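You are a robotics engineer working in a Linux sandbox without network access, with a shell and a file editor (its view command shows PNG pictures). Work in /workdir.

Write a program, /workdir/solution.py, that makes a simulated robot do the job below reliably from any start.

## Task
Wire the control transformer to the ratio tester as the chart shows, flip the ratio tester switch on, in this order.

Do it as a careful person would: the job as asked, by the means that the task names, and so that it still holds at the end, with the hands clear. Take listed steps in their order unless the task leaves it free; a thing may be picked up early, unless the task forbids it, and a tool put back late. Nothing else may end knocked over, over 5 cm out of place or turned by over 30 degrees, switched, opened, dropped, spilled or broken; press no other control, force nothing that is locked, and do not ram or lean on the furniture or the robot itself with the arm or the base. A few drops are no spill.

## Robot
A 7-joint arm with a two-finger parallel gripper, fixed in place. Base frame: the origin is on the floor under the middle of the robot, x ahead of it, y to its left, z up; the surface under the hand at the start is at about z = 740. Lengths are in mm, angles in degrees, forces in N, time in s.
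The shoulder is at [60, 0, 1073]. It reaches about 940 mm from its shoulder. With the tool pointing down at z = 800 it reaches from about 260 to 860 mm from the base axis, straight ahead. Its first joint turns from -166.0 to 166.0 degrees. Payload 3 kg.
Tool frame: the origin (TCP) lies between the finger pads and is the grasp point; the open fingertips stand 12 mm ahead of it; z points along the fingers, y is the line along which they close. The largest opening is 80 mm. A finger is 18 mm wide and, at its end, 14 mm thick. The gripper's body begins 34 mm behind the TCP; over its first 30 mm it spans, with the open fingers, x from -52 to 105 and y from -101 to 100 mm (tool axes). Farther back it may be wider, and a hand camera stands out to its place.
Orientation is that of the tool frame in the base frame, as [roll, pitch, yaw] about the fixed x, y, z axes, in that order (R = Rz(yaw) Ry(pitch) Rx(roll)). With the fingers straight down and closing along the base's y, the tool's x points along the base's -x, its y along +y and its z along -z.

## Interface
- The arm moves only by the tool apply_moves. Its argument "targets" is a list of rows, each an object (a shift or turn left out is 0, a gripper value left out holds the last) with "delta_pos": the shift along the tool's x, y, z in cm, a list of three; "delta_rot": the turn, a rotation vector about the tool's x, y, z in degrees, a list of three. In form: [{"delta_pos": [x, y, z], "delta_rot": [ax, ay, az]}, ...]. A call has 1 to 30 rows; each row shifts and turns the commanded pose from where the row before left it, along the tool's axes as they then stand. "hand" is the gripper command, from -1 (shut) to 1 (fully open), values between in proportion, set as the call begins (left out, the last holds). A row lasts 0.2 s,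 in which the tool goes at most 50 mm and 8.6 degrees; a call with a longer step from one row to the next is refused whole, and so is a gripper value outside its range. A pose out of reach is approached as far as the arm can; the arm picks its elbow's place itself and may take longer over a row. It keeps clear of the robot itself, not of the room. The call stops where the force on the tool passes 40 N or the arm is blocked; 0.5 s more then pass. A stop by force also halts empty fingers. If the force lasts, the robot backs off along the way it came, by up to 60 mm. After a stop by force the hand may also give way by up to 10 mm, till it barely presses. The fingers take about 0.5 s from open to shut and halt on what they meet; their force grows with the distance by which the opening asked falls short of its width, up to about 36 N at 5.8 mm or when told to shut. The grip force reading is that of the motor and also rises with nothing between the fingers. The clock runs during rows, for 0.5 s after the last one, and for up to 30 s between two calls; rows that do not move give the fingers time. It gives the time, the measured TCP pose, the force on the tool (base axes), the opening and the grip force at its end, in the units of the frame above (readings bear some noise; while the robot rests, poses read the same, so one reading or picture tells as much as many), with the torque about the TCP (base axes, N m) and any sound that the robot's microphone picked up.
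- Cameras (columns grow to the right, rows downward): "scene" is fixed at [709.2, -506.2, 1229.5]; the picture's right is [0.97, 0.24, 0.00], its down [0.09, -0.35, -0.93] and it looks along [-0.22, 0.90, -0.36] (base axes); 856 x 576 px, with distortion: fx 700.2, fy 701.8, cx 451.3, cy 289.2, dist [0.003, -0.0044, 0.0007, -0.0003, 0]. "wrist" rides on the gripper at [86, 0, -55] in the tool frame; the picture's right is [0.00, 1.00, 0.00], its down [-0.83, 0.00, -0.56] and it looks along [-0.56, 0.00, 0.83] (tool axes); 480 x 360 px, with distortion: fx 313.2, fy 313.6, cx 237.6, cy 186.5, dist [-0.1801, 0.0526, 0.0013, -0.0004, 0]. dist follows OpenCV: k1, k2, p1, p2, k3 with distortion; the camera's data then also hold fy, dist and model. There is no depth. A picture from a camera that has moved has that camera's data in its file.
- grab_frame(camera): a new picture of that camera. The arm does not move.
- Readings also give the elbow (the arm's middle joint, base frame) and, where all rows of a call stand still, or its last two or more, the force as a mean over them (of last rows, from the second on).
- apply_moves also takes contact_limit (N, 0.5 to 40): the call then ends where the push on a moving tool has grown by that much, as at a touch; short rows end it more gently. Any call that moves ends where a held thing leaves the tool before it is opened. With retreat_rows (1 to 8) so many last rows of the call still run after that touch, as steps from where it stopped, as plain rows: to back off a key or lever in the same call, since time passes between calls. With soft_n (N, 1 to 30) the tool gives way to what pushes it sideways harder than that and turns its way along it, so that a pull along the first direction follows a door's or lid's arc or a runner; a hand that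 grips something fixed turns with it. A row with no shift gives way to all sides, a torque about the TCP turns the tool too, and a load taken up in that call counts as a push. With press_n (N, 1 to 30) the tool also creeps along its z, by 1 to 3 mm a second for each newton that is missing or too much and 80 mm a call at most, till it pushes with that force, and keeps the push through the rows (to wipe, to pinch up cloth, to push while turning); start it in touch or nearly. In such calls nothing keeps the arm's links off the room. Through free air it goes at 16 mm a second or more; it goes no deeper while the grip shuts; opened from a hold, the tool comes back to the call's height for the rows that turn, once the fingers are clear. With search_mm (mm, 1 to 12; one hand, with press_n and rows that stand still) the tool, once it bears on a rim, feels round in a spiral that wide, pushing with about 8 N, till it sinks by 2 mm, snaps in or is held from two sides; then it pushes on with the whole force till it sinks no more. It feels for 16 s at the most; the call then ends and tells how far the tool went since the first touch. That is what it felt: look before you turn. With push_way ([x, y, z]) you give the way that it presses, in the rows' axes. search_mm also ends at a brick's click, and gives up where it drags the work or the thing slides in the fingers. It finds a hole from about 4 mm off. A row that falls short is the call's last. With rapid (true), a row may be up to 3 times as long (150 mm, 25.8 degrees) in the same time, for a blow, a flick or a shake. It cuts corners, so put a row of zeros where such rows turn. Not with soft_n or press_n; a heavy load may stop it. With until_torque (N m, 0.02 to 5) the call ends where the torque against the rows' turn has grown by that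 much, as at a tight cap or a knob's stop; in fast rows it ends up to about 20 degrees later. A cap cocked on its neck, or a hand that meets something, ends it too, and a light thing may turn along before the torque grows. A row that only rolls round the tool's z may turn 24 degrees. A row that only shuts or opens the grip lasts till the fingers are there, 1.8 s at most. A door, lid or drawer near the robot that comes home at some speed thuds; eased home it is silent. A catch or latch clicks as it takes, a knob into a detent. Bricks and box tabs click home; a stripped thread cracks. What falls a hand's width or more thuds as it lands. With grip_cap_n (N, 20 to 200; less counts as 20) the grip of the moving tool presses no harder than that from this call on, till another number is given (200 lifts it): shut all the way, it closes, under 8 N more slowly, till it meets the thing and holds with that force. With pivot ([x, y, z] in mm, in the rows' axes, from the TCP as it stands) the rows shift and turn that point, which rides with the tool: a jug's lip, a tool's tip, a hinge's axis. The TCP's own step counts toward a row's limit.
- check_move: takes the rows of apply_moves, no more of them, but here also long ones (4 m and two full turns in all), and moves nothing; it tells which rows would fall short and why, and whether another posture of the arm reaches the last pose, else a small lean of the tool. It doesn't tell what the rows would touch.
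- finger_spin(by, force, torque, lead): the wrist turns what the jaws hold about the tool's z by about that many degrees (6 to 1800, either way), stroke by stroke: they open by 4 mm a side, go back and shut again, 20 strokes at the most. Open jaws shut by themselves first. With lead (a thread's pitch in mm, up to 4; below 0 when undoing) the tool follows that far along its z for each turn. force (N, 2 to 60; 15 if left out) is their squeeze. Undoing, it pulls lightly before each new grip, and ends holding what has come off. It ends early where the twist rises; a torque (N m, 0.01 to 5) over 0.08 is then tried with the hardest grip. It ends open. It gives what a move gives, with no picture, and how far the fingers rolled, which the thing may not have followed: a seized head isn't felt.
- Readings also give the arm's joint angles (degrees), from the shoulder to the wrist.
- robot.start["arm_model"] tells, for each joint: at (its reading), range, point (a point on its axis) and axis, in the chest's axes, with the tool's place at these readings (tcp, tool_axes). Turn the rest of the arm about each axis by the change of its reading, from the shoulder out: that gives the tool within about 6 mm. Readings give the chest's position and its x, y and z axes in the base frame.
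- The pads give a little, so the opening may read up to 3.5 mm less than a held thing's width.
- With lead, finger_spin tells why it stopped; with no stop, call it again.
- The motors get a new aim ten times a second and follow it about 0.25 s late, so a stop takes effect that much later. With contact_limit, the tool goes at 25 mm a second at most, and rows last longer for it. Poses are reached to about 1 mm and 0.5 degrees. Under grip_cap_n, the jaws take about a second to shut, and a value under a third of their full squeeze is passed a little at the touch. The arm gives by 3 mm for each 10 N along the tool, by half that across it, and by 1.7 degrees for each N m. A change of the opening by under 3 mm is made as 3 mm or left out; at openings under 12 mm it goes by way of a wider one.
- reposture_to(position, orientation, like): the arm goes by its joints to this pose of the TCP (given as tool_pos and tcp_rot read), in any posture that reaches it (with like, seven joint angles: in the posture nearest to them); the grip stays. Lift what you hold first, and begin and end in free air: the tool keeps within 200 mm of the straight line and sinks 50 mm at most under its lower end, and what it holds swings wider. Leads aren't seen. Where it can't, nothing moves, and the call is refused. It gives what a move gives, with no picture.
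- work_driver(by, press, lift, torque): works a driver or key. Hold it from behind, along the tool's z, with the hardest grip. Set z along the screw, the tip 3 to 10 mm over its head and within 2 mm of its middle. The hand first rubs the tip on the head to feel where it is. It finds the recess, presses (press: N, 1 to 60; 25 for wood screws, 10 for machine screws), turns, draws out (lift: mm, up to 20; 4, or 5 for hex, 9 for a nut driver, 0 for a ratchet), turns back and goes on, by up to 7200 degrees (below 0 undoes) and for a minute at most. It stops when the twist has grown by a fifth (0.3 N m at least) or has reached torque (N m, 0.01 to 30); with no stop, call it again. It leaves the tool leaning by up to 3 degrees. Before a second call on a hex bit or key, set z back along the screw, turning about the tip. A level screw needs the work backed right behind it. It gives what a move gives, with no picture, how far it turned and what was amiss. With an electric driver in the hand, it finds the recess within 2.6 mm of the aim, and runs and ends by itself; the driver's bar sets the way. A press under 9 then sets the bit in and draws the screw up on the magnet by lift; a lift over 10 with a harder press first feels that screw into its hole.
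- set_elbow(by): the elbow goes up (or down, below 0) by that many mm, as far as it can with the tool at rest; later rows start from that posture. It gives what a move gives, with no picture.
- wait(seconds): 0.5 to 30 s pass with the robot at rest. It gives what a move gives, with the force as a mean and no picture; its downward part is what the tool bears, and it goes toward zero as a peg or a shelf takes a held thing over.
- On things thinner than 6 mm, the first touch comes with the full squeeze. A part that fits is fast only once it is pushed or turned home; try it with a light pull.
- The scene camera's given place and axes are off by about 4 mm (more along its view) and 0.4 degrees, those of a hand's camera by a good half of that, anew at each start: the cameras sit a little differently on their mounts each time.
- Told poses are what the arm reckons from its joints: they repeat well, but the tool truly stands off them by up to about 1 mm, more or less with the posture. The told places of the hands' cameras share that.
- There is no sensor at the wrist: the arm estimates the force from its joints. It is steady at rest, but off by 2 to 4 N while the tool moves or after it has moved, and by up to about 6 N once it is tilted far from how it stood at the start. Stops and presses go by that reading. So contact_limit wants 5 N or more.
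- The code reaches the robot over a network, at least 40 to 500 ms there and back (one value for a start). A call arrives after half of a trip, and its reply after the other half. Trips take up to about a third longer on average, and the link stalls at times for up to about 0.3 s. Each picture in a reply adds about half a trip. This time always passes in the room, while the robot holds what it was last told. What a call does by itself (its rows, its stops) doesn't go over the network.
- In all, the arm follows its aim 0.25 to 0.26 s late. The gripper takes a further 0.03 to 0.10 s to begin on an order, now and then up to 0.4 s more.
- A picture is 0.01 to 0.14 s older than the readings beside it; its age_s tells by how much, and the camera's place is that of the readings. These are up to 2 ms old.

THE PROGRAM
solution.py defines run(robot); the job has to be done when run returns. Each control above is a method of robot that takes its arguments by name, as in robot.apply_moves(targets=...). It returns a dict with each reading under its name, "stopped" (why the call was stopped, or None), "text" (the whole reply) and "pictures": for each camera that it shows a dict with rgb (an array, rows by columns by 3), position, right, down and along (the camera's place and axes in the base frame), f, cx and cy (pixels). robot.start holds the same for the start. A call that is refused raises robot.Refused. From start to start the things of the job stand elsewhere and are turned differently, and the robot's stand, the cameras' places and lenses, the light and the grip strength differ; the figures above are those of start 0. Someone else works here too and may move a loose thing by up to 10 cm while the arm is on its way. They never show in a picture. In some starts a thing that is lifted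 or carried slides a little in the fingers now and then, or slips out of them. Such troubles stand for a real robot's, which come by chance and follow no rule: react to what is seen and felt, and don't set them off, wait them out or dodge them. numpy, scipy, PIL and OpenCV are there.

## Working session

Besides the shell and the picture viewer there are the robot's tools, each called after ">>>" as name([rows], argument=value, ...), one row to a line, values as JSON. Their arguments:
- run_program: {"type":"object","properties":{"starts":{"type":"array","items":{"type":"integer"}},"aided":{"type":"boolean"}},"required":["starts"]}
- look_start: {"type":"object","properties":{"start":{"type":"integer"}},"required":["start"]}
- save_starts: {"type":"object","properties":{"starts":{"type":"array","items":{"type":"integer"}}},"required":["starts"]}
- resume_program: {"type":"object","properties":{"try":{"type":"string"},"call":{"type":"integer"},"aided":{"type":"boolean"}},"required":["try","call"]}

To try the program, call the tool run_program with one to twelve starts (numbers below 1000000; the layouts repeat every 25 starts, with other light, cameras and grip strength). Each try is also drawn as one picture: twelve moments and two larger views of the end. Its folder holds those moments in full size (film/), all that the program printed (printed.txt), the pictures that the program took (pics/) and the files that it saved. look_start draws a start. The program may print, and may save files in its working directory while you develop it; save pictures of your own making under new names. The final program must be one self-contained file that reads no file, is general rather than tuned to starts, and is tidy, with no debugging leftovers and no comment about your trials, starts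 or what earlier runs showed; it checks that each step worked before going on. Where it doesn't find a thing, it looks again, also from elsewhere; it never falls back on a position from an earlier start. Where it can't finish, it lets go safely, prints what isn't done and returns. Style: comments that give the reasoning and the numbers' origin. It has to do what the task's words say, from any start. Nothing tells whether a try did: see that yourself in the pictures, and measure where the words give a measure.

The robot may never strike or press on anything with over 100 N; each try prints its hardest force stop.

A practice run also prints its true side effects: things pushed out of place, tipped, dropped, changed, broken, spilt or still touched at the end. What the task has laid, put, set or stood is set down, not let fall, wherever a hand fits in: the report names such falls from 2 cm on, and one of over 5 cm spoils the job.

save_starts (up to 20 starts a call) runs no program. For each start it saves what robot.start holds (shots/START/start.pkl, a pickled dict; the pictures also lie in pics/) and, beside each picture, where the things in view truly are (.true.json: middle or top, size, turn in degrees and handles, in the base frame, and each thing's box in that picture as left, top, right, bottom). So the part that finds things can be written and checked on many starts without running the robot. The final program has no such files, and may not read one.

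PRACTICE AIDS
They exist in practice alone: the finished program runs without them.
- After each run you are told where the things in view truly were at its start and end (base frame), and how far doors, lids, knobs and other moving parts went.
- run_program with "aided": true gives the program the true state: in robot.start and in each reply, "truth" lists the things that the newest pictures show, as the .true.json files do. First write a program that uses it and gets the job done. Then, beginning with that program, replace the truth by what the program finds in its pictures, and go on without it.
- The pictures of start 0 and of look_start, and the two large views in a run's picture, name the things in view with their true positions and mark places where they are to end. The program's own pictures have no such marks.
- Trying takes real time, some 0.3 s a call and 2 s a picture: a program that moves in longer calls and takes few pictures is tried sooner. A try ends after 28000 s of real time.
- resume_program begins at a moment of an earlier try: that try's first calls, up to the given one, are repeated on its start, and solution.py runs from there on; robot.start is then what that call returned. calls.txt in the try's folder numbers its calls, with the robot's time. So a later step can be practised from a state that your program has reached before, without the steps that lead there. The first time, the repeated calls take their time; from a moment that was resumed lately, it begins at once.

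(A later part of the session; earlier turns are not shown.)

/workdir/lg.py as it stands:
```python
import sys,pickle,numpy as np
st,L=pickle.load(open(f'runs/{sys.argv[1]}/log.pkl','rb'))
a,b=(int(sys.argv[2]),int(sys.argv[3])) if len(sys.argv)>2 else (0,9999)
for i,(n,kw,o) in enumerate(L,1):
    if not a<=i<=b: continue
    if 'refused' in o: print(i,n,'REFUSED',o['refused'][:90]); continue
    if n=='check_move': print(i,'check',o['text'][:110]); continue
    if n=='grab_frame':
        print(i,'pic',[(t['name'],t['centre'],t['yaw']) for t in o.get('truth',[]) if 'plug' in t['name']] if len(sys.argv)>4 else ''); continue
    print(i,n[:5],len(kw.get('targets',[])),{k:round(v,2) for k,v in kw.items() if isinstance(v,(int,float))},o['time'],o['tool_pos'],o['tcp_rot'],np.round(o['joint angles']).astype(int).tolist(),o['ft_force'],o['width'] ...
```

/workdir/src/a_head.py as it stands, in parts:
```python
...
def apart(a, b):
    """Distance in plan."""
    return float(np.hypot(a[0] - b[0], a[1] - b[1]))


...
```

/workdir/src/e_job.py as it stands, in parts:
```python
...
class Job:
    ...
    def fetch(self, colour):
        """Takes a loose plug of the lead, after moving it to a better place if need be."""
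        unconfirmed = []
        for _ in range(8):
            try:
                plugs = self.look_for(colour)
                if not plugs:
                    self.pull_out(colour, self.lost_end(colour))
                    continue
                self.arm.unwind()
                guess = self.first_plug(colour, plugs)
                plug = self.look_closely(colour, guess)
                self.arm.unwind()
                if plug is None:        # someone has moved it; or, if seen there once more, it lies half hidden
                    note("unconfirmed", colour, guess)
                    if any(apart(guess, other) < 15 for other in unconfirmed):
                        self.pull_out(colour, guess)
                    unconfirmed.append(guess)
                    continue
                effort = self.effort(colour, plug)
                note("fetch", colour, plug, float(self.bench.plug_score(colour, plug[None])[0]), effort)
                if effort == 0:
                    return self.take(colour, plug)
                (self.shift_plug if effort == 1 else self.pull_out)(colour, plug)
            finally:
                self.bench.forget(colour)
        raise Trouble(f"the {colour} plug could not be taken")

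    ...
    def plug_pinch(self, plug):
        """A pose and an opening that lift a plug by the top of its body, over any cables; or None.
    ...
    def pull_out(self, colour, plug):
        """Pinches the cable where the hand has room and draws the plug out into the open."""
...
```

```bash
cd /workdir && sed -n 262,530p src/e_job.py
```

```text
            finally:
                self.bench.forget(colour)
        raise Trouble(f"the {colour} plug could not be taken")

    def lost_end(self, colour):
        """Where to pull a lead out whose plug can't be seen."""
        anchor = self.anchor(colour)
        end = self.bench.lost_end(colour, self.tester.pose if anchor is None else anchor)
        if end is None:
            raise Trouble(f"no loose {colour} plug was found")
        return end

    def grasp(self, colour, pose, opening, widths):
        """Comes down on a lead, the last 14 mm by feel, and shuts the fingers to one of the widths expected."""
        self.failed_grips.append(pose)
        self.arm.travel(pose.raised(CLEAR_Z), opening)
        self.arm.move(pose.moved(14 * UP))
        self.arm.try_move(pose, step=4, contact_limit=8)
        note("down", self.arm.tool[0] - pose.at, self.arm.reading["ft_force"])
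        if not self.arm.is_at(pose, 4) or not widths[0] < self.arm.grip(0) < widths[1]:
            note("nohold", self.arm.opening, self.arm.picture() and "")
            raise Trouble(f"the fingers did not get hold of the {colour} lead")
        self.failed_grips.pop()

    def take(self, colour, plug):
        """Grips a lying plug as its socket needs it, lifts it a little and checks how it sits."""
        grip = self.grip_pose(plug)
        # The pads give a little on the 13 mm body.
        self.grasp(colour, grip, 28 + 0.2 * abs(wrap(grip.heading - plug[2])), (11, 13.4))
        at, axes = self.arm.tool
        self.held = Held(colour, (at_height(at + GRIP_BACK * way(grip.heading), PLUG_Z) - at) @ axes)
        self.arm.move(grip.moved(35 * UP))          # out of the hand's own shadow
        self.check_held(self.arm.picture(), 5)

    def check_held(self, view, within):
        """Corrects the held plug's place from a picture, unless it has slid too far to be trusted."""
        colour, middle = self.held
        axes = view.tool_axes @ Pose(None, 0, GRIP_TILT).axes.T
        shift, score = find_nose(view, colour, view.tool_at + view.tool_axes @ middle, axes)
        note("nose", shift, score, self.arm.opening)
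        if score < 0.45 or abs(shift[0]) > within:
            raise Trouble(f"the {colour} plug has slid in the fingers")
        self.held = Held(colour, middle + axes[:, :2] @ shift @ view.tool_axes)

    def let_go(self):
        """Opens the fingers and rises by feel, making sure that no cable comes along."""
        self.held = None
        touched = self.arm.pose.at[2] < CLEAR_Z - 5 or self.arm.reading["stopped"]
        self.arm.grip(min(max(self.arm.opening + 10, 24), 80))
        for swing in (0, 40, -40):
            if swing or touched and any(instrument.plugged for instrument in self.instruments):
                self.shed(swing)
            if not self.arm.try_move(self.arm.pose.raised(CLEAR_Z), contact_limit=SNAG):
                return
            note("caught on rising", self.arm.reading["ft_force"])
        raise Trouble("a cable hangs on the fingers")

    def shed(self, swing):
        """A cable that hangs from a socket may come to rest on a pad's shoulder. It slides off when the
        open hand, just above the inserted plugs, goes 60 mm towards that finger's side."""
        start = self.arm.pose
        middle = start._replace(at=at_height(start.at, SOCKET_Z + 40))
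        if self.clearance(middle, 80) < 8:
            return
        self.arm.try_move(middle, contact_limit=10)
        self.arm.grip(80)
        for side in (-1, 1):
            ends = [self.arm.pose._replace(at=at_height(start.at, self.arm.pose.at[2]) + side * length
                                           * way(start.heading + 90), heading=start.heading + swing)
                    for length in (70, 45, 20)]
            ends = [end for end in ends if self.clearance(end, 80) > 8]
            if ends:
                self.arm.try_move(ends[0], contact_limit=10)

    def put_away(self):
        """Empties the hand: a plug that is still held is laid on the bench."""
        if self.held and self.arm.holding:
            pose = self.arm.pose
            plug = np.array([*(pose.at + GRIP_BACK * way(pose.heading))[:2], pose.heading])
            self.lay_down(self.held.colour, Pose(at_height(pose.at, PLUG_Z + GRIP_UP), pose.heading, GRIP_TILT), plug)
        else:
            self.let_go()

    # ----- moving a lead to where its plug can be taken -----

    def pinch_pose(self, spot, heading, above, opening):
        """A pose with the fingertips `above` the bench at a spot, shutting across a heading, or None."""
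        # With the camera towards the robot the last joint is mid-range and can turn the lead either way.
        turns = (180, 0) if abs(wrap(heading - self.arm.bearing(spot))) < 100 else (0, 180)
        for tilt, half_turn in itertools.product((0, 15, -15, 28, -25), turns):
            tips = 12 * np.cos(np.radians(tilt)) + 9 * abs(np.sin(np.radians(tilt)))
            pose = Pose(at_height(spot, TABLE + above + tips), heading + half_turn, tilt)
            if self.is_usable(pose, 7, opening):
                return pose
        return None

    def plug_pinch(self, plug):
        """A pose and an opening that lift a plug by the top of its body, over any cables; or None.

        Up to 60 degrees askew, the jaws either turn the plug square or hold it by two corners.
        """
        for skew in (0, 15, -15, 30, -30, 45, -45, 60, -60):
            opening = int(24 + 0.4 * abs(skew))
            pose = self.pinch_pose(plug, plug[2] + skew, 5, opening)
            if pose:
                return pose, opening
        return None

    def place_cost(self, colour, plug):
        """How poor a place is for a plug that is to be taken from there, in mm of detour."""
        return (1500 * self.bench.clutter(colour, plug, np.arange(-35, 36, 4), np.arange(-38, 39, 4))
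                + 200 * (self.bench.clutter(colour, plug, np.arange(-22, 23, 3), np.arange(-30, 31, 3)) > 0.005)
                + 200 * (self.anchor(colour) is None and self.is_before_socket(plug))
                + 5 * max(0, 400 - apart(plug, self.arm.shoulder))      # closer in, the elbow folds to its stop
                + sum(4 * max(0, 110 - apart(plug, earlier)) for earlier in self.landings))

    def free_places(self, colour, near, crossings):
        """Poses to lay a plug down at, the best first: close by, bare, and facing away from the robot.

        Where its cable is hooked in another, that would draw it back from any place beyond the slack.
        """
        anchor, places = self.anchor(colour), []
        for f, l in grid(np.arange(-250, 61, 20), np.arange(-690, 451, 20)):
            point = self.tester.point(f, l, 0)
            if (apart(point, near) < 330 and apart(point, self.arm.shoulder) < 760 and self.bench.on_bench(point)[0]
                    and (anchor is None or apart(point, anchor) < LEAD_LENGTH - 110)):
                bearing = self.arm.bearing(point)
                plug = np.array([*point[:2], bearing + np.clip(wrap(near[2] - bearing), -45, 10)])
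                tail = point - 20 * way(plug[2])
                drag = max([0] + [apart(tail, spot) - length for spot, length in crossings])
                places.append((self.place_cost(colour, plug) + apart(point, near) + 2 * drag, plug))
        for _, plug in sorted(places, key=lambda entry: entry[0]):
            # The room to spare lets the cable's spring turn the plug after it is let go.
            if self.is_usable(Pose(at_height(plug, PLUG_Z + GRIP_UP), plug[2], GRIP_TILT), 30):
                yield plug

    def lay_down(self, colour, grip, plug, crossings=()):
        """Lays a held plug down in a free place; `grip` is the pose that held it while it lay at `plug`."""
        for target in itertools.islice(self.free_places(colour, plug, crossings), 12):
            change = target[2] - plug[2]
            down = grip._replace(at=at_height(target, 0) + turn(UP, change) @ (grip.at - at_height(plug, 0))
                                 + 0.7 * UP, heading=grip.heading + change)
            if self.clearance(down) > 7 and self.arm.reaches(down):
                note("lay down", target)
                return self.deposit(colour, down.moved(30 * UP), down, target)
        raise Trouble(f"there is no free place for the {colour} plug")

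    def deposit(self, colour, over, down, landing):
        """Takes a lead by way of one pose down to another, by feel, and lets go; a snagged one is put back."""
        start = self.arm.pose
        self.last_seen[colour] = landing
        self.landings.append(landing)
        try:
            self.carry([over], over.at[2])
        except Trouble:
            self.arm.try_move(start.raised(self.arm.pose.at[2]), start.moved(2 * UP), contact_limit=SNAG)
            raise
        if not self.arm.try_move(down.moved(8 * UP), contact_limit=SNAG):
            self.arm.try_move(down, step=3, contact_limit=6)
        self.let_go()

    def is_among_cables(self, pose):
        """Whether the fingertips are below the sockets' height where connected cables hang."""
        return pose.at[2] < SOCKET_Z + 25 and any(
            apart(pose.at, instrument.point(-90, 0, 0)) < 150 for instrument in self.instruments if instrument.plugged)

    def carry(self, poses, lowest):
        """Goes over the poses as low as instruments and cables allow, so that a slip does no harm; ends at a snag."""
        start = self.arm.pose
        for z in np.arange(lowest, max(lowest, CLEAR_Z) + 15, 15):
            ends = [pose.raised(z) for pose in (start, *poses)]
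            path = (self.arm.between(*leg, share) for leg in zip(ends, ends[1:]) for share in np.linspace(0, 1, 12))
            room = min(12, self.clearance(ends[0]) - 1, self.clearance(poses[-1]) - 1)
            if all(self.clearance(pose) > room and not self.is_among_cables(pose) for pose in path):
                break
        self.arm.move(*ends, contact_limit=SNAG)

    def shift_plug(self, colour, plug):
        """Lifts a plug that can't be taken as it lies, and lays it down where it can."""
        grip, opening = self.plug_pinch(plug)
        crossings = self.bench.crossings(colour, self.bench.cable_of(colour, plug))
        self.grasp(colour, grip, opening, (10, 35))
        if self.arm.opening < 19:       # turned square to the jaws
            plug = plug + [0, 0, wrap(2 * (grip.heading - plug[2])) / 2]
        note("pinched", grip, self.arm.opening)
        self.lay_down(colour, grip._replace(at=self.arm.pose.at), plug, crossings)

    def pull_out(self, colour, plug):
        """Pinches the cable where the hand has room and draws the plug out into the open."""
        cable = self.bench.cable_of(colour, plug)
        plans = []
        for index in range(3, min(len(cable), 42), 3):      # up to 250 mm from the plug
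            spot = cable[index]
            if len(plans) > 80:
                break
            if not self.bench.on_bench(spot)[0]:
                continue
            grips = (self.pinch_pose(spot, spot[2] + skew, 0.3, 18) for skew in (0, 25, -25))
            grip = next((grip for grip in grips if grip), None)
            if grip:
                crowded = 3000 * self.bench.clutter(colour, spot, np.arange(-11, 12, 2), np.arange(-23, 24, 2))
                crossings = self.bench.crossings(colour, cable[index + 1:])
                plans += [(cost + crowded, grip, end, landing) for cost, end, landing
                          in self.pulls(colour, grip, np.vstack([cable[index::-1], plug]), crossings)]
        for _, grip, end, landing in sorted(plans, key=lambda plan: plan[0])[:20]:
            if not self.bench.meets_plug(end, 18) and self.arm.reaches(grip, end):
                break
        else:
            raise Trouble(f"the {colour} lead can't be reached")
        note("pull", grip, end, landing)
        self.grasp(colour, grip, 18, (0.8, 9))      # the 4 mm cable, perhaps with a neighbour
        note("pinched cable", self.arm.opening)
        # Coming down aslant lays the cable out straight behind the fingers.
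        self.deposit(colour, self.arm.between(grip, end, 0.6).moved(12 * UP), end.moved(2 * UP), landing)

    def pulls(self, colour, grip, chain, crossings):
        """Straight pulls on a chain of places from the fingers to the plug: (cost, end, plug's landing)."""
        anchor, plans = self.anchor(colour), []
        links = np.linalg.norm(np.diff(chain[:, :2], axis=0), axis=1)
        for skew in range(-100, 101, 20):
            pull = way(chain[0, 2] + 180 + skew)
            points = chain[:, :2].copy()
            for length in range(10, 221, 10):
                points[0] += 10 * pull[:2]
                for index, link in enumerate(links):        # each place trails after the one before it
                    span = points[index + 1] - points[index]
                    points[index + 1] = points[index] + span * min(1, link / max(np.linalg.norm(span), 1e-6))
                end = grip._replace(at=grip.at + length * pull, heading=grip.heading + 0.6 * skew)
                if (not self.bench.on_bench(at_height(end.at, 0))[0]
                        or anchor is not None and apart(end.at, anchor) > LEAD_LENGTH - 70 - links.sum()):
                    break
                if length % 30 or apart(points[-1], chain[-1]) < 40:
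                    continue
                plug = np.array([*points[-1], heading_of(points[-1] - points[-2])])
                hold = Pose(at_height(plug, PLUG_Z + GRIP_UP), plug[2], GRIP_TILT)
                drag = max([0] + [apart(end.at, spot) - slack for spot, slack in crossings])
                # The fingers come down on the last 40% of the way, where they could catch another cable.
                crossed = self.bench.clutter(colour, [*end.at[:2], heading_of(pull)],
                                             np.arange(-0.4 * length, 12, 3), np.arange(-18, 19, 3))
                cost = (self.place_cost(colour, plug) + 0.5 * (length + links.sum()) + 0.3 * abs(skew)
                        + drag + crossed * (6000 if self.is_among_cables(end) else 1000)
                        + 12 * max(0, 35 - self.clearance(hold)) + 4 * max(0, apart(plug, self.arm.shoulder) - 740)
                        + 2 * max(0, wrap(plug[2] - self.arm.bearing(plug)) - 20))
                if abs(self.arm.swing(grip, end)) < 120 and self.clearance(end) > 7:
                    plans.append((cost, end, plug))
        return plans

    # ----- plugging in -----

    @staticmethod
    def socket_pose(socket_at, heading, roll, middle, gap):
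        """The pose that holds a plug on a socket's axis with its body `gap` mm short of home."""
        pose = Pose(None, heading, GRIP_TILT, roll)
        return pose._replace(at=socket_at - (PLUG_NOSE + gap) * way(heading) - pose.axes @ middle)

    def socket_room(self, instrument, socket):
        """For each roll, the hand's room while plugging in: to the instruments, and to each other plug."""
        at = instrument.point(0, instrument.sockets[socket], SOCKET_Z)
        room = []
        for roll in ROLLS:
            poses = [self.socket_pose(at, instrument.heading, roll, USUAL_HOLD, gap) for gap in (0, 11, 22)]
            points = np.vstack([pose.at + hand_points(19) @ pose.axes.T for pose in poses])
            plugs = {name: other.distance(points, [other.plug_box(name)]) + 2      # a plug's place is exact
                     for colour in CHART for other, name in self.ends(colour) if name != socket}
            room.append((min(points[:, 2].min() - TABLE, *[one.distance(points, one.model["boxes"])
                                                           for one in self.instruments]), plugs))
        return room

    @staticmethod
```

```bash
cd /workdir && cat lp.py; ls runs/030_start223 runs/030_start223/pics | head -100; sed -n 100,150p runs/030_start223/calls.txt
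```

```text
# sheet of logged pictures: python lp.py RUN call call ... 
import sys,pickle,numpy as np,cv2
st,L=pickle.load(open(f'runs/{sys.argv[1]}/log.pkl','rb'))
ims=[]
pics=[i for i,(n,k,o) in enumerate(L,1) if n=='grab_frame']
want=[max([p for p in pics if p<=int(a)]) for a in sys.argv[2:]] or pics
for i in want:
    im=np.ascontiguousarray(L[i-1][2]['pictures']['wrist']['rgb'][...,::-1]); cv2.putText(im,str(i),(5,20),0,0.7,(0,0,255),2); ims.append(im)
c=3 if len(ims)<=9 else 4 if len(ims)<=16 else 6
c=min(c,len(ims))
while len(ims)%c: ims.append(np.zeros_like(ims[0]))
S=np.vstack([np.hstack(ims[i:i+c]) for i in range(0,len(ims),c)])
if S.shape[1]>1500: S=cv2.resize(S,None,fx=1500/S.shape[1],fy=1500/S.shape[1],interpolation=cv2.INTER_AREA)
cv2.imwrite('v/p.png',S)
runs/030_start223:
calls.txt
film
film.png
log.pkl
notes.txt
pics
printed.txt
solution.py

runs/030_start223/pics:
585_wrist.json
585_wrist.png
589_wrist.json
589_wrist.png
592_wrist.json
592_wrist.png
595_wrist.json
595_wrist.png
598_wrist.json
598_wrist.png
601_wrist.json
601_wrist.png
604_wrist.json
604_wrist.png
611_wrist.json
611_wrist.png
614_wrist.json
614_wrist.png
617_wrist.json
617_wrist.png
621_wrist.json
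621_wrist.png
624_wrist.json
624_wrist.png
627_wrist.json
627_wrist.png
653_wrist.json
653_wrist.png
657_wrist.json
657_wrist.png
684_wrist.json
684_wrist.png
688_wrist.json
688_wrist.png
699_wrist.json
699_wrist.png
708_wrist.json
708_wrist.png
711_wrist.json
711_wrist.png
714_wrist.json
714_wrist.png
717_wrist.json
717_wrist.png
720_wrist.json
720_wrist.png
725_wrist.json
725_wrist.png
732_wrist.json
732_wrist.png
741_wrist.json
741_wrist.png
744_wrist.json
744_wrist.png
747_wrist.json
747_wrist.png
750_wrist.json
750_wrist.png
753_wrist.json
753_wrist.png
757_wrist.json
757_wrist.png
769_wrist.json
769_wrist.png
772_wrist.json
772_wrist.png
785_wrist.json
785_wrist.png
787_wrist.json
787_wrist.png
789_wrist.json
789_wrist.png
791_wrist.json
791_wrist.png
797_wrist.json
797_wrist.png
100 122.0 s apply_moves
101 124.0 s apply_moves
102 125.6 s apply_moves
103 127.0 s apply_moves
104 127.7 s apply_moves
105 129.4 s apply_moves
106 130.9 s apply_moves
107 131.0 s check_move
108 133.6 s apply_moves
109 133.7 s grab_frame
110 134.2 s check_move
111 136.3 s apply_moves
112 136.4 s grab_frame
113 136.9 s check_move
114 138.8 s apply_moves
115 138.9 s grab_frame
116 139.4 s check_move
117 141.6 s apply_moves
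118 141.6 s grab_frame
119 142.6 s check_move
120 142.6 s check_move
121 142.7 s check_move
122 142.8 s check_move
123 142.9 s check_move
124 143.0 s check_move
125 143.1 s check_move
126 143.1 s check_move
127 143.2 s check_move
128 143.4 s check_move
129 143.4 s check_move
130 143.5 s check_move
131 148.8 s apply_moves
132 148.9 s grab_frame
133 149.4 s check_move
134 149.4 s check_move
135 151.1 s apply_moves
136 153.0 s apply_moves
137 154.4 s apply_moves
138 155.4 s apply_moves
139 156.1 s apply_moves
140 156.2 s grab_frame
141 175.4 s apply_moves
142 176.2 s apply_moves
143 176.2 s grab_frame
144 179.7 s apply_moves
145 180.6 s apply_moves
146 181.6 s apply_moves
147 182.5 s apply_moves
148 184.2 s apply_moves
149 185.8 s apply_moves
150 187.3 s apply_moves
```

```bash
cd /workdir && python lp.py 030_start223 78 107 113 139 145 174 && python lg.py 030_start223 108 116
```

```text
108 check every row is in reach
109 apply 7 {'hand': np.float64(-0.3)} 943.4 [226.3, 476.0, 890.4] [-179.9, -25.5, 51.9] [77, 9, -13, 145, -63, 4, -106] [-2.7, -1.5, -2.1] 28.0  
110 apply 4 {} 944.9 [227.4, 476.1, 769.5] [-179.8, -25.0, 51.7] [73, 31, -8, 126, -122, 2, -44] [-2.3, -0.7, -1.7] 28.0  
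111 apply 4 {'contact_limit': 8} 946.3 [227.6, 474.7, 756.1] [-179.8, -25.0, 51.6] [70, 33, -5, 125, -125, 4, -41] [-0.9, -1.9, -1.0] 28.0  
112 apply 1 {'hand': -1.0} 947.2 [227.5, 474.7, 756.2] [-179.8, -25.0, 51.7] [70, 33, -5, 125, -125, 4, -41] [-0.7, -1.8, -0.8] 17.2  
113 pic 
114 apply 1 {'hand': -0.32} 948.3 [227.5, 474.7, 756.2] [-179.8, -25.0, 51.7] [70, 33, -5, 125, -125, 4, -41] [-1.0, -2.0, -1.1] 27.2  
115 apply 2 {'contact_limit': 10} 951.8 [227.5, 474.7, 829.7] [-179.7, -24.9, 51.6] [90, 22, -28, 135, -93, -5, -72] [-3.1, -0.7, -1.7] 27.2  
116 apply 1 {'hand': 1.0} 953.0 [227.6, 474.8, 829.8] [-179.7, -25.0, 51.6] [90, 22, -28, 135, -93, -5, -72] [-2.9, -0.6, -1.8] 79.6  
```

View /workdir/v/p.png

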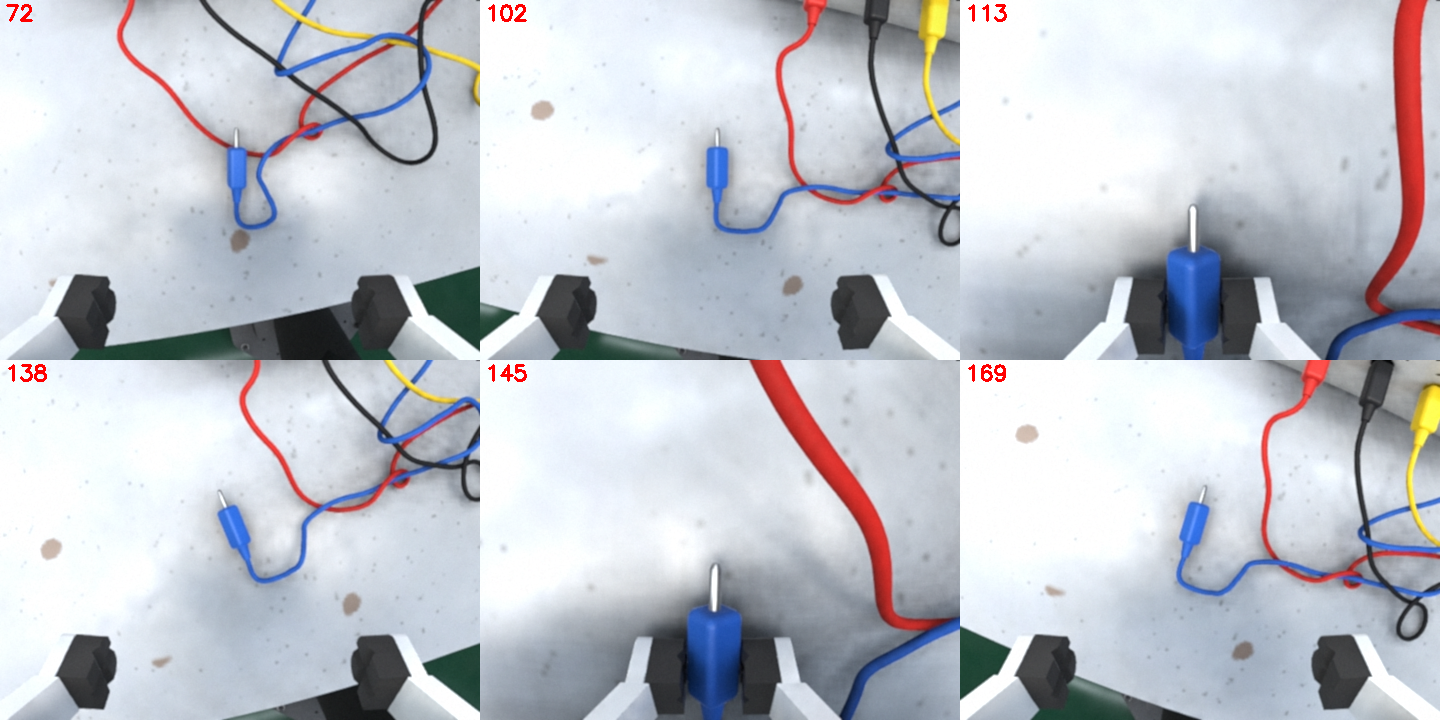

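```bash
cd /workdir && python - <<'E'
p='src/e_job.py'
s=open(p).read()
old="""                    if any(apart(guess, other) < 15 for other in unconfirmed):
                        self.pull_out(colour, guess)
"""
new="""                    if any(apart(guess, other) < 15 for other in unconfirmed):
                        by_body = self.setbacks[colour] % 2 and self.plug_pinch(guess)      # the two ways in turn
                        (self.shift_plug if by_body else self.pull_out)(colour, guess)
"""
assert s.count(old)==1
open(p,'w').write(s.replace(old,new))
E
./final.sh; awk 'length>120' solution.py; grep -n 'note(' solution.py; python -m pyflakes solution.py 2>/dev/null; cp solution.py final_031.py; cp -r src src_031; cat src/a_head.py
```

```text
1626 solution.py
"""Wires a control transformer to a ratio tester with four test leads and switches the tester on.

The wrist camera finds the two instruments and the plugs. Each plug is pinched by its sides, carried
round the front of the instruments, lined up on its socket from a close picture and pushed in till it
snaps. Only when all eight plugs are seen to be home is the switch pushed over.

Lengths are in mm, angles in degrees, forces in N. A "local" frame has f ahead, l to the left and z up.
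"""
import functools
import itertools
from collections import namedtuple

import cv2
import numpy as np
from scipy.spatial.transform import Rotation

# ---------------------------------------------------------------------------------------------------
# The job and its things. Sizes were measured in calibrated wrist pictures; places are always looked for.
# ---------------------------------------------------------------------------------------------------

# The chart "RATIO TEST T120": lead colour -> (tester socket, transformer socket).
CHART = {"red": ("H1", "230 V"), "black": ("H2", "N"), "yellow": ("X1", "24 V"), "blue": ("X2", "0 V")}

TABLE = 740.0               # height of the bench top
SOCKET_Z = TABLE + 50.0     # both socket rows
PLUG_Z = TABLE + 6.5        # axis of a lying plug, whose body is 13 mm square
PLUG_NOSE = 13.0            # from a plug's middle to its body's front, which meets the panel when home
PLUG_TIP = 27.0             # ... and to the tip of its pin
PLUG_BODY = 30.0            # length of the body, which tapers into the cable behind that
LEAD_LENGTH = 430.0         # from plug to plug

# Instruments as boxes (f0, f1, l0, l1, top) about the middle of the socket panel, f pointing inwards.
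# The first box is the one that is recognised by its paint.
TESTER = dict(name="tester", paint="slate", painted_front=False,
              sockets={"H1": 60.0, "H2": 20.0, "X1": -20.0, "X2": -60.0},
              boxes=[(0, 170, -98, 98, TABLE + 100),       # case
                     (32, 68, -62, -48, TABLE + 131),      # switch lever, either way
                     (70, 100, -120, 120, TABLE + 8),      # bolted feet
                     (280, 480, -360, 90, TABLE + 300)])   # the chart on its stand behind it
TRANSFORMER = dict(name="transformer", paint="brown", painted_front=True,
                   sockets={"230 V": 74.0, "N": 40.0, "0 V": -6.0, "12 V": -40.0, "24 V": -74.0},
                   boxes=[(0, 20, -95, 95, TABLE + 96),    # terminal panel
                          (20, 140, -45, 45, TABLE + 100), # coil
                          (63, 113, -50, 50, TABLE + 124), # core
                          (20, 150, -66, 66, TABLE + 5)])  # base plate
LEVER = (50.0, -55.0, TABLE + 102)      # the switch's pivot in the tester's frame


class Trouble(Exception):
    """A step did not work; the caller looks again and retries."""


# ---------------------------------------------------------------------------------------------------
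# Geometry
# ---------------------------------------------------------------------------------------------------

UP = np.array([0.0, 0.0, 1.0])


def turn(axis, degrees):
    """Rotation matrix about a unit axis."""
    x, y, z = axis
    cross = np.array([[0, -z, y], [z, 0, -x], [-y, x, 0]])
    angle = np.radians(degrees)
    return np.eye(3) + np.sin(angle) * cross + (1 - np.cos(angle)) * cross @ cross


def way(heading):
    """Level unit vector(s) for heading(s)."""
    angle = np.radians(heading)
    return np.stack([np.cos(angle), np.sin(angle), np.zeros_like(angle)], -1)


def heading_of(vector):
    return float(np.degrees(np.arctan2(vector[1], vector[0])))


def wrap(angle):
    return (angle + 180.0) % 360.0 - 180.0


def at_height(point, z):
    return np.array([point[0], point[1], z], float)


def apart(a, b):
    """Distance in plan."""
    return float(np.hypot(a[0] - b[0], a[1] - b[1]))


def grid(*axes):
    """All combinations of the values along the axes, as rows."""
    return np.stack(np.meshgrid(*axes, indexing="ij"), -1).reshape(-1, len(axes)).astype(float)


def place(local, poses):
    """Local points (n, 3) or (m, n, 3) in the base frame, for m poses given as rows of x, y, heading."""
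    ahead = way(poses[:, 2:3])
    left = way(poses[:, 2:3] + 90)
    origin = poses[:, None, :] * [1, 1, 0]
    return origin + local[..., :1] * ahead + local[..., 1:2] * left + local[..., 2:] * UP


def climb(score, pose, step, rounds):
    """Raises score(poses) over x, y, heading on a small grid that follows the best and then halves."""
    pose, offsets = np.array(pose, float), grid(*[(0, -1, 1)] * 3) * step
    for _ in range(rounds):
        for _ in range(8):
            values = score(pose + offsets)
            best = int(np.argmax(values))
            pose = pose + offsets[best]
            if best == 0:
                break
        offsets = offsets / 2
    return pose, float(values[best])


def sample(layer, xy):
    """Interpolated values of a picture at (column, row) places of any shape; 0 outside it."""
    flat = np.asarray(xy, np.float32).reshape(-1, 2)
    padded = np.resize(flat, (len(flat) // 1024 + 1, 1024, 2))    # remap takes under 32768 in a row
    values = cv2.remap(layer, padded, None, cv2.INTER_LINEAR, borderValue=0)
    return values.reshape(-1, *layer.shape[2:])[:len(flat)].reshape(xy.shape[:-1] + layer.shape[2:])


def peak(response):
    """Column and row of a picture's maximum, to a fraction of a pixel (by a parabola each way)."""
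    row, column = np.add(np.unravel_index(np.argmax(response[1:-1, 1:-1]), np.subtract(response.shape, 2)), 1)

    def vertex(before, at, after):
        return np.clip((after - before) / max(2 * (2 * at - before - after), 1e-9), -1, 1)

    return np.array([column + vertex(*response[row, column - 1:column + 2]),
                     row + vertex(*response[row - 1:row + 2, column])])


class Instrument:
    """The tester or the transformer at a pose (x, y, heading) of its panel's middle."""

    def __init__(self, model, pose):
        self.model, self.name, self.sockets = model, model["name"], model["sockets"]
        self.pose = np.array(pose, float)
        self.plugged = set()

    @property
    def heading(self):
        return self.pose[2]

    def point(self, f, l, z):
        return place(np.array([[f, l, z]], float), self.pose[None])[0, 0]

    def local(self, points):
        return (points - self.pose * [1, 1, 0]) @ turn(UP, self.heading)

    def plug_box(self, socket):
        """Body and strain relief of a plug that is home."""
        return -41, 0, self.sockets[socket] - 7, self.sockets[socket] + 7, SOCKET_Z + 7

    def boxes(self):
        return self.model["boxes"] + [self.plug_box(socket) for socket in self.plugged]

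    def distance(self, points, boxes=None):
        """Distance from the points to the nearest box; below 0 inside one."""
        f, l, z = self.local(points).T
        nearest = np.inf
        for f0, f1, l0, l1, top in self.boxes() if boxes is None else boxes:
            gaps = np.stack([np.maximum(f0 - f, f - f1), np.maximum(l0 - l, l - l1), z - top])
            outside = np.sqrt((np.maximum(gaps, 0) ** 2).sum(0))
            nearest = min(nearest, (outside + np.minimum(gaps.max(0), 0)).min())
        return float(nearest)

    def overhangs(self, point, sockets):
        """Whether cables from these sockets would hang over a place; they reach the bench 150 mm out."""
        f, l, _ = self.local(at_height(point, 0))
        return any(-150 < f < 0 and abs(l - self.sockets[socket]) < 35 for socket in sockets)

    def hides(self, eye, points, margin):
        """Whether the line of sight from the eye to each point passes through a box grown by the margin."""
        eye, rays = self.local(eye), self.local(points) - self.local(eye) + 1e-9
        hidden = np.zeros(points.shape[:-1], bool)
        for f0, f1, l0, l1, top in self.boxes():
            floor = SOCKET_Z - 7 if f1 <= 0 else TABLE      # one sees under an inserted plug
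            near = (np.array([f0, l0, floor]) - margin - eye) / rays
            far = (np.array([f1, l1, top]) + margin - eye) / rays
            enter, leave = np.minimum(near, far).max(-1), np.maximum(near, far).min(-1)
            hidden |= (enter < leave) & (enter < 1) & (leave > 0)
        return hidden
```

```bash
cd /workdir && cat src/c_bench.py; cat chk.py
```

```text
# ---------------------------------------------------------------------------------------------------
# The leads on the bench
# ---------------------------------------------------------------------------------------------------

class Bench:
    """A plan of the bench at the lying plugs' height, 1 mm a pixel, kept up from the pictures."""

    CORNER = np.array([-500, -1100])        # the plan covers all that the arm can reach
    SIZE = (2200, 1600)
    CLEAR, FAINT = 0.70, 0.52               # a free plug scores over 0.8; a covered one, or two cables, less

    def __init__(self):
        self.layers = {name: np.zeros(self.SIZE, np.float32) for name in (*CHART, "bare")}
        self.slant = np.zeros((*self.SIZE, 2), np.float32)     # line of sight: mm in plan per mm of height
        self.found = {}                                        # colour -> its plugs, till the plan changes

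    def update(self, view, tester, transformer):
        """Enters what the picture shows of the bench within 45 degrees of straight down.

        Gives the area of solid brown outside the instruments, which tells that the transformer has moved.
        """
        height = view.eye[2] - PLUG_Z
        middle = view.eye[:2] - self.CORNER
        u0, v0 = np.maximum(np.int32(middle - height), 0)
        u1, v1 = np.minimum(np.int32(middle + height), self.SIZE[::-1])
        x, y = np.meshgrid(np.arange(u0, u1) + self.CORNER[0], np.arange(v0, v1) + self.CORNER[1])
        points = np.float32(np.stack([x, y, np.full(x.shape, PLUG_Z)], -1))
        slant = (points[..., :2] - np.float32(view.eye[:2])) / np.float32(height)
        hidden = np.any([one.hides(view.eye, points[::3, ::3], 3) for one in (tester, transformer)], 0)
        seen = view.shows(points) & (np.linalg.norm(slant, axis=-1) < 1)
        seen &= ~hidden.repeat(3, 0).repeat(3, 1)[:len(x), :x.shape[1]]
        rgb = view.colours(points)
        # Black counts against the grey around it, up to the size of two plugs side by side. That leaves
        # out shade and the dark floor.
        around = cv2.morphologyEx(np.minimum(rgb.min(-1), 1) * seen, cv2.MORPH_CLOSE, np.ones((43, 43), np.uint8))
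        around = cv2.blur(around * seen, (9, 9)) / np.maximum(cv2.blur(np.float32(seen), (9, 9)), 0.01)
        for name, layer in self.layers.items():
            if name == "black":
                values = paint(rgb / np.maximum(around, 0.5)[..., None], name) * (around > 0.5)
                values *= tester.local(points)[..., 0] < 170        # behind the tester lies its mains cord
            else:
                values = paint(rgb, name)
            if name == "bare":      # what has once been seen as bench top stays that
                values = np.maximum(values, layer[v0:v1, u0:u1])
            layer[v0:v1, u0:u1][seen] = values[seen]
        self.slant[v0:v1, u0:u1][seen] = slant[seen]
        self.found = {}
        return int(cv2.erode(np.uint8((paint(rgb, "brown") > 0.8) & seen), np.ones((7, 7), np.uint8)).sum())

    def forget(self, colour):
        self.layers[colour][:] = 0
        self.found = {}

    def at(self, name, points):
        return sample(self.layers[name], points[..., :2] - self.CORNER)

    def plug_score(self, colour, poses):
        """How much the plan looks like a plug at each pose: 1 for a 13 x 30 mm body with a cable behind.

        Seen aslant, the 13 mm high body looks wider and longer, so the places that should be free of
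        its colour move out by as much. One flank may be taken up by the lead's other plug.
        """
        slant = 6.5 * sample(self.slant, poses[:, :2] - self.CORNER)
        longer = np.abs((slant * way(poses[:, 2])[:, :2]).sum(1))
        wider = np.abs((slant * way(poses[:, 2] + 90)[:, :2]).sum(1))

        def mean(fs, ls):
            spots = grid(fs, ls, [0])
            spots = spots + np.sign(spots) * np.stack([longer, wider, 0 * wider], 1)[:, None] * (
                (np.abs(spots[:, 1:2]) > 6.5) * [0, 1, 0] + (np.abs(spots[:, :1] + 2) > 15) * [1, 0, 0])
            return self.at(colour, place(spots, poses)).mean(1)

        along = (-15, -10, -5, 0, 5, 9, 12)
        body = mean(along, (-5, 0, 5))
        freer, other = np.sort([mean(along, (-8,)), mean(along, (8,))], 0)
        nose, shoulders, tail = mean((15, 19), (-4.5, 4.5)), mean((-22,), (-7, 7)), mean((-21, -25, -30), (0,))
        ahead = mean((30, 33), (-2, 0, 2))
        return body - 0.4 * freer - 0.15 * other - 0.4 * nose - 0.15 * shoulders - 0.25 * (1 - tail) - 0.1 * ahead

    def plugs(self, colour, least=CLEAR):
        """The poses (x, y, heading of the pin) of up to two plugs of a colour, the clearer first."""
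        if colour not in self.found:
            self.found[colour] = self.search(colour)
        return [pose for pose, score in self.found[colour] if score > least]

    def search(self, colour):
        """The two best poses for a plug and their scores, from all headings wherever the colour is solid."""
        solid = cv2.blur(self.layers[colour], (9, 9))[::2, ::2]     # a 4 mm cable fills under half of this
        spots = np.argwhere(solid > 0.55)[:, ::-1] * 2 + self.CORNER
        spots = spots[::len(spots) // 1500 + 1]
        poses = np.c_[spots.repeat(36, 0), np.tile(np.arange(0, 360, 10), len(spots))].astype(float)
        scores = self.plug_score(colour, poses) if len(poses) else np.zeros(0)
        found = []
        while len(found) < 2 and len(scores) and scores.max() > 0.3:
            pose, score = climb(lambda near: self.plug_score(colour, near), poses[np.argmax(scores)],
                                np.array([1.0, 1.0, 4.0]), 3)
            taken = (np.abs(poses[:, :2] - pose[:2]) @ np.ones(2) < 60) & (
                np.abs((poses[:, :2] - pose[:2]) @ way(pose[2] + 90)[:2]) < 10)
            taken[np.argmax(scores)] = True
            scores[taken] = 0
            found.append((pose, score))
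        return found

    def cable(self, colour, start, heading):
        """Follows a cable from a point in steps of 6 mm; gives rows of x, y and the way back.

        Where the cable is hidden (by another, or by a plug above it) it is sought up to 54 mm ahead.
        """
        point, path = at_height(start, 0), []
        bends, probes = np.arange(-40, 41, 5), np.array([-3, 0, 3, 7])
        while len(path) < LEAD_LENGTH / 6:
            for steps in range(1, 10):
                ahead = point + way(heading + bends)[:, None] * (6 * steps + probes)[:, None]
                seen = self.at(colour, ahead).mean(1)
                best = np.argmax(seen - 0.003 * np.abs(bends))
                if seen[best] > (0.3 if steps == 1 else 0.5):
                    break
            else:
                break
            heading += bends[best]
            for _ in range(steps):
                point = point + 6 * way(heading)
                path.append([*point[:2], heading + 180])
        return np.array(path).reshape(-1, 3)

    def cable_of(self, colour, plug):
        """The cable behind a plug. Where another lies along its beginning, it may come out to either side."""
        for behind, bend in ((20, 0), *itertools.product(range(32, 81, 6), (-70, 70))):
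            cable = self.cable(colour, at_height(plug, 0) - behind * way(plug[2]), plug[2] + 180 + bend)
            if len(cable) > 5:
                break
        return cable

    def crossings(self, colour, cable):
        """Where a cable meets other leads and may be hooked in them: (place, cable's length up to there)."""
        around = cable[:, None] + grid((-4, 0, 4), (-4, 0, 4), [0])
        met = np.any([(self.at(name, around) > 0.7).any(1) for name in CHART if name != colour], 0)
        return [(cable[index], 6.0 * index + 6) for index in np.flatnonzero(met)]

    def lost_end(self, colour, anchor):
        """Where a lead whose plug can't be seen goes out of sight, as a pose pointing that way."""
        spots = np.argwhere(self.layers[colour][::3, ::3] > 0.6)[:, ::-1] * 3 + self.CORNER
        best = np.zeros((0, 3))
        for spot in spots[::len(spots) // 25 + 1]:
            headings = np.arange(0, 180, 10)
            lines = at_height(spot, 0) + way(headings)[:, None] * np.arange(-12, 13, 4)[:, None]
            heading = headings[np.argmax(self.at(colour, lines).mean(1))]
            path = np.vstack([self.cable(colour, spot, heading)[::-1], self.cable(colour, spot, heading + 180)])
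            ends_near = len(path) and min(apart(path[0], anchor), apart(path[-1], anchor)) < LEAD_LENGTH
            if ends_near and len(path) > len(best) and self.on_bench(path).mean() > 0.7:
                best = path
        if len(best) < 15:
            return None
        return max(best[1], best[-2], key=lambda end: apart(end, anchor)) + [0, 0, 180]

    def on_bench(self, poses):
        """Whether bench top is seen all round each place, 25 mm out (cables may hide a little of it)."""
        ring = way(np.arange(0, 360, 20)) * 25
        return self.at("bare", place(ring, np.atleast_2d(poses))).mean(1) > 0.7

    def clutter(self, colour, pose, fs, ls):
        """The share of the places (fs by ls about a pose) with a lead on them, but for the lead along its axis."""
        spots = grid(fs, ls, [0])
        points = place(spots, np.array([pose], float))[0]
        taken = [(self.at(name, points) > (0.7 if name == "black" else 0.45))
                 & ((name != colour) | (np.abs(spots[:, 1]) > 10)) for name in CHART]
        return float(np.any(taken, 0).mean())

    def lies_under(self, colour, other):
        """Whether the other lead crosses over this one somewhere, so that lifting this one would hook it."""
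        for plug in self.plugs(colour):
            cable = self.cable_of(colour, plug)
            across = place(grid((0, 1.5, 3, 4.5), (-2, 0, 2), [0]), cable).reshape(-1, 3, 3)
            if len(cable) and ((self.at(other, across).max(1) > 0.7) & (self.at(colour, across).max(1) < 0.4)).any():
                return True
        return False

    def meets_plug(self, pose, opening):
        """Whether the fingers would come down or shut on a lying plug, other than one right between them."""
        others = [plug for colour in CHART for plug in self.plugs(colour, self.FAINT) if apart(plug, pose.at) > 10]
        shape = np.vstack([grid(np.arange(-17, 14, 3), (-6.5, 6.5), [0]), grid((-21, 17, 22, 27), [0], [0])])
        tips = pose.at + 8 * pose.axes[:, 2]
        points = (place(shape, np.reshape(others, (-1, 3))) - tips) @ turn(UP, pose.heading)
        return bool((np.abs(points[..., :2]) < [13, opening / 2 + 16]).all(-1).any())
# summary of runs: python chk.py 015
import sys,glob,re,os
for d in sorted(glob.glob(f'runs/{sys.argv[1]}_*'),key=lambda d:int(d.split('start')[1])):
    if not os.path.exists(d+'/notes.txt'): print(d,'no notes'); continue
    N=open(d+'/notes.txt').read().splitlines()
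    f=[l.split()[2][:3]+l.split()[-1] for l in N if ' fetch ' in l]
    pr=sum(' probe ' in l for l in N); 
    print(d[5:],' '.join(f),'| probes',pr,'snaps',sum('snap' in l for l in N),'short',sum('travel short' in l for l in N),'trouble',sum('TROUBLE' in l for l in N))
    if len(sys.argv)>2:
        for l in N:
            if re.search(sys.argv[2],l): print('    ',l[:190])
```

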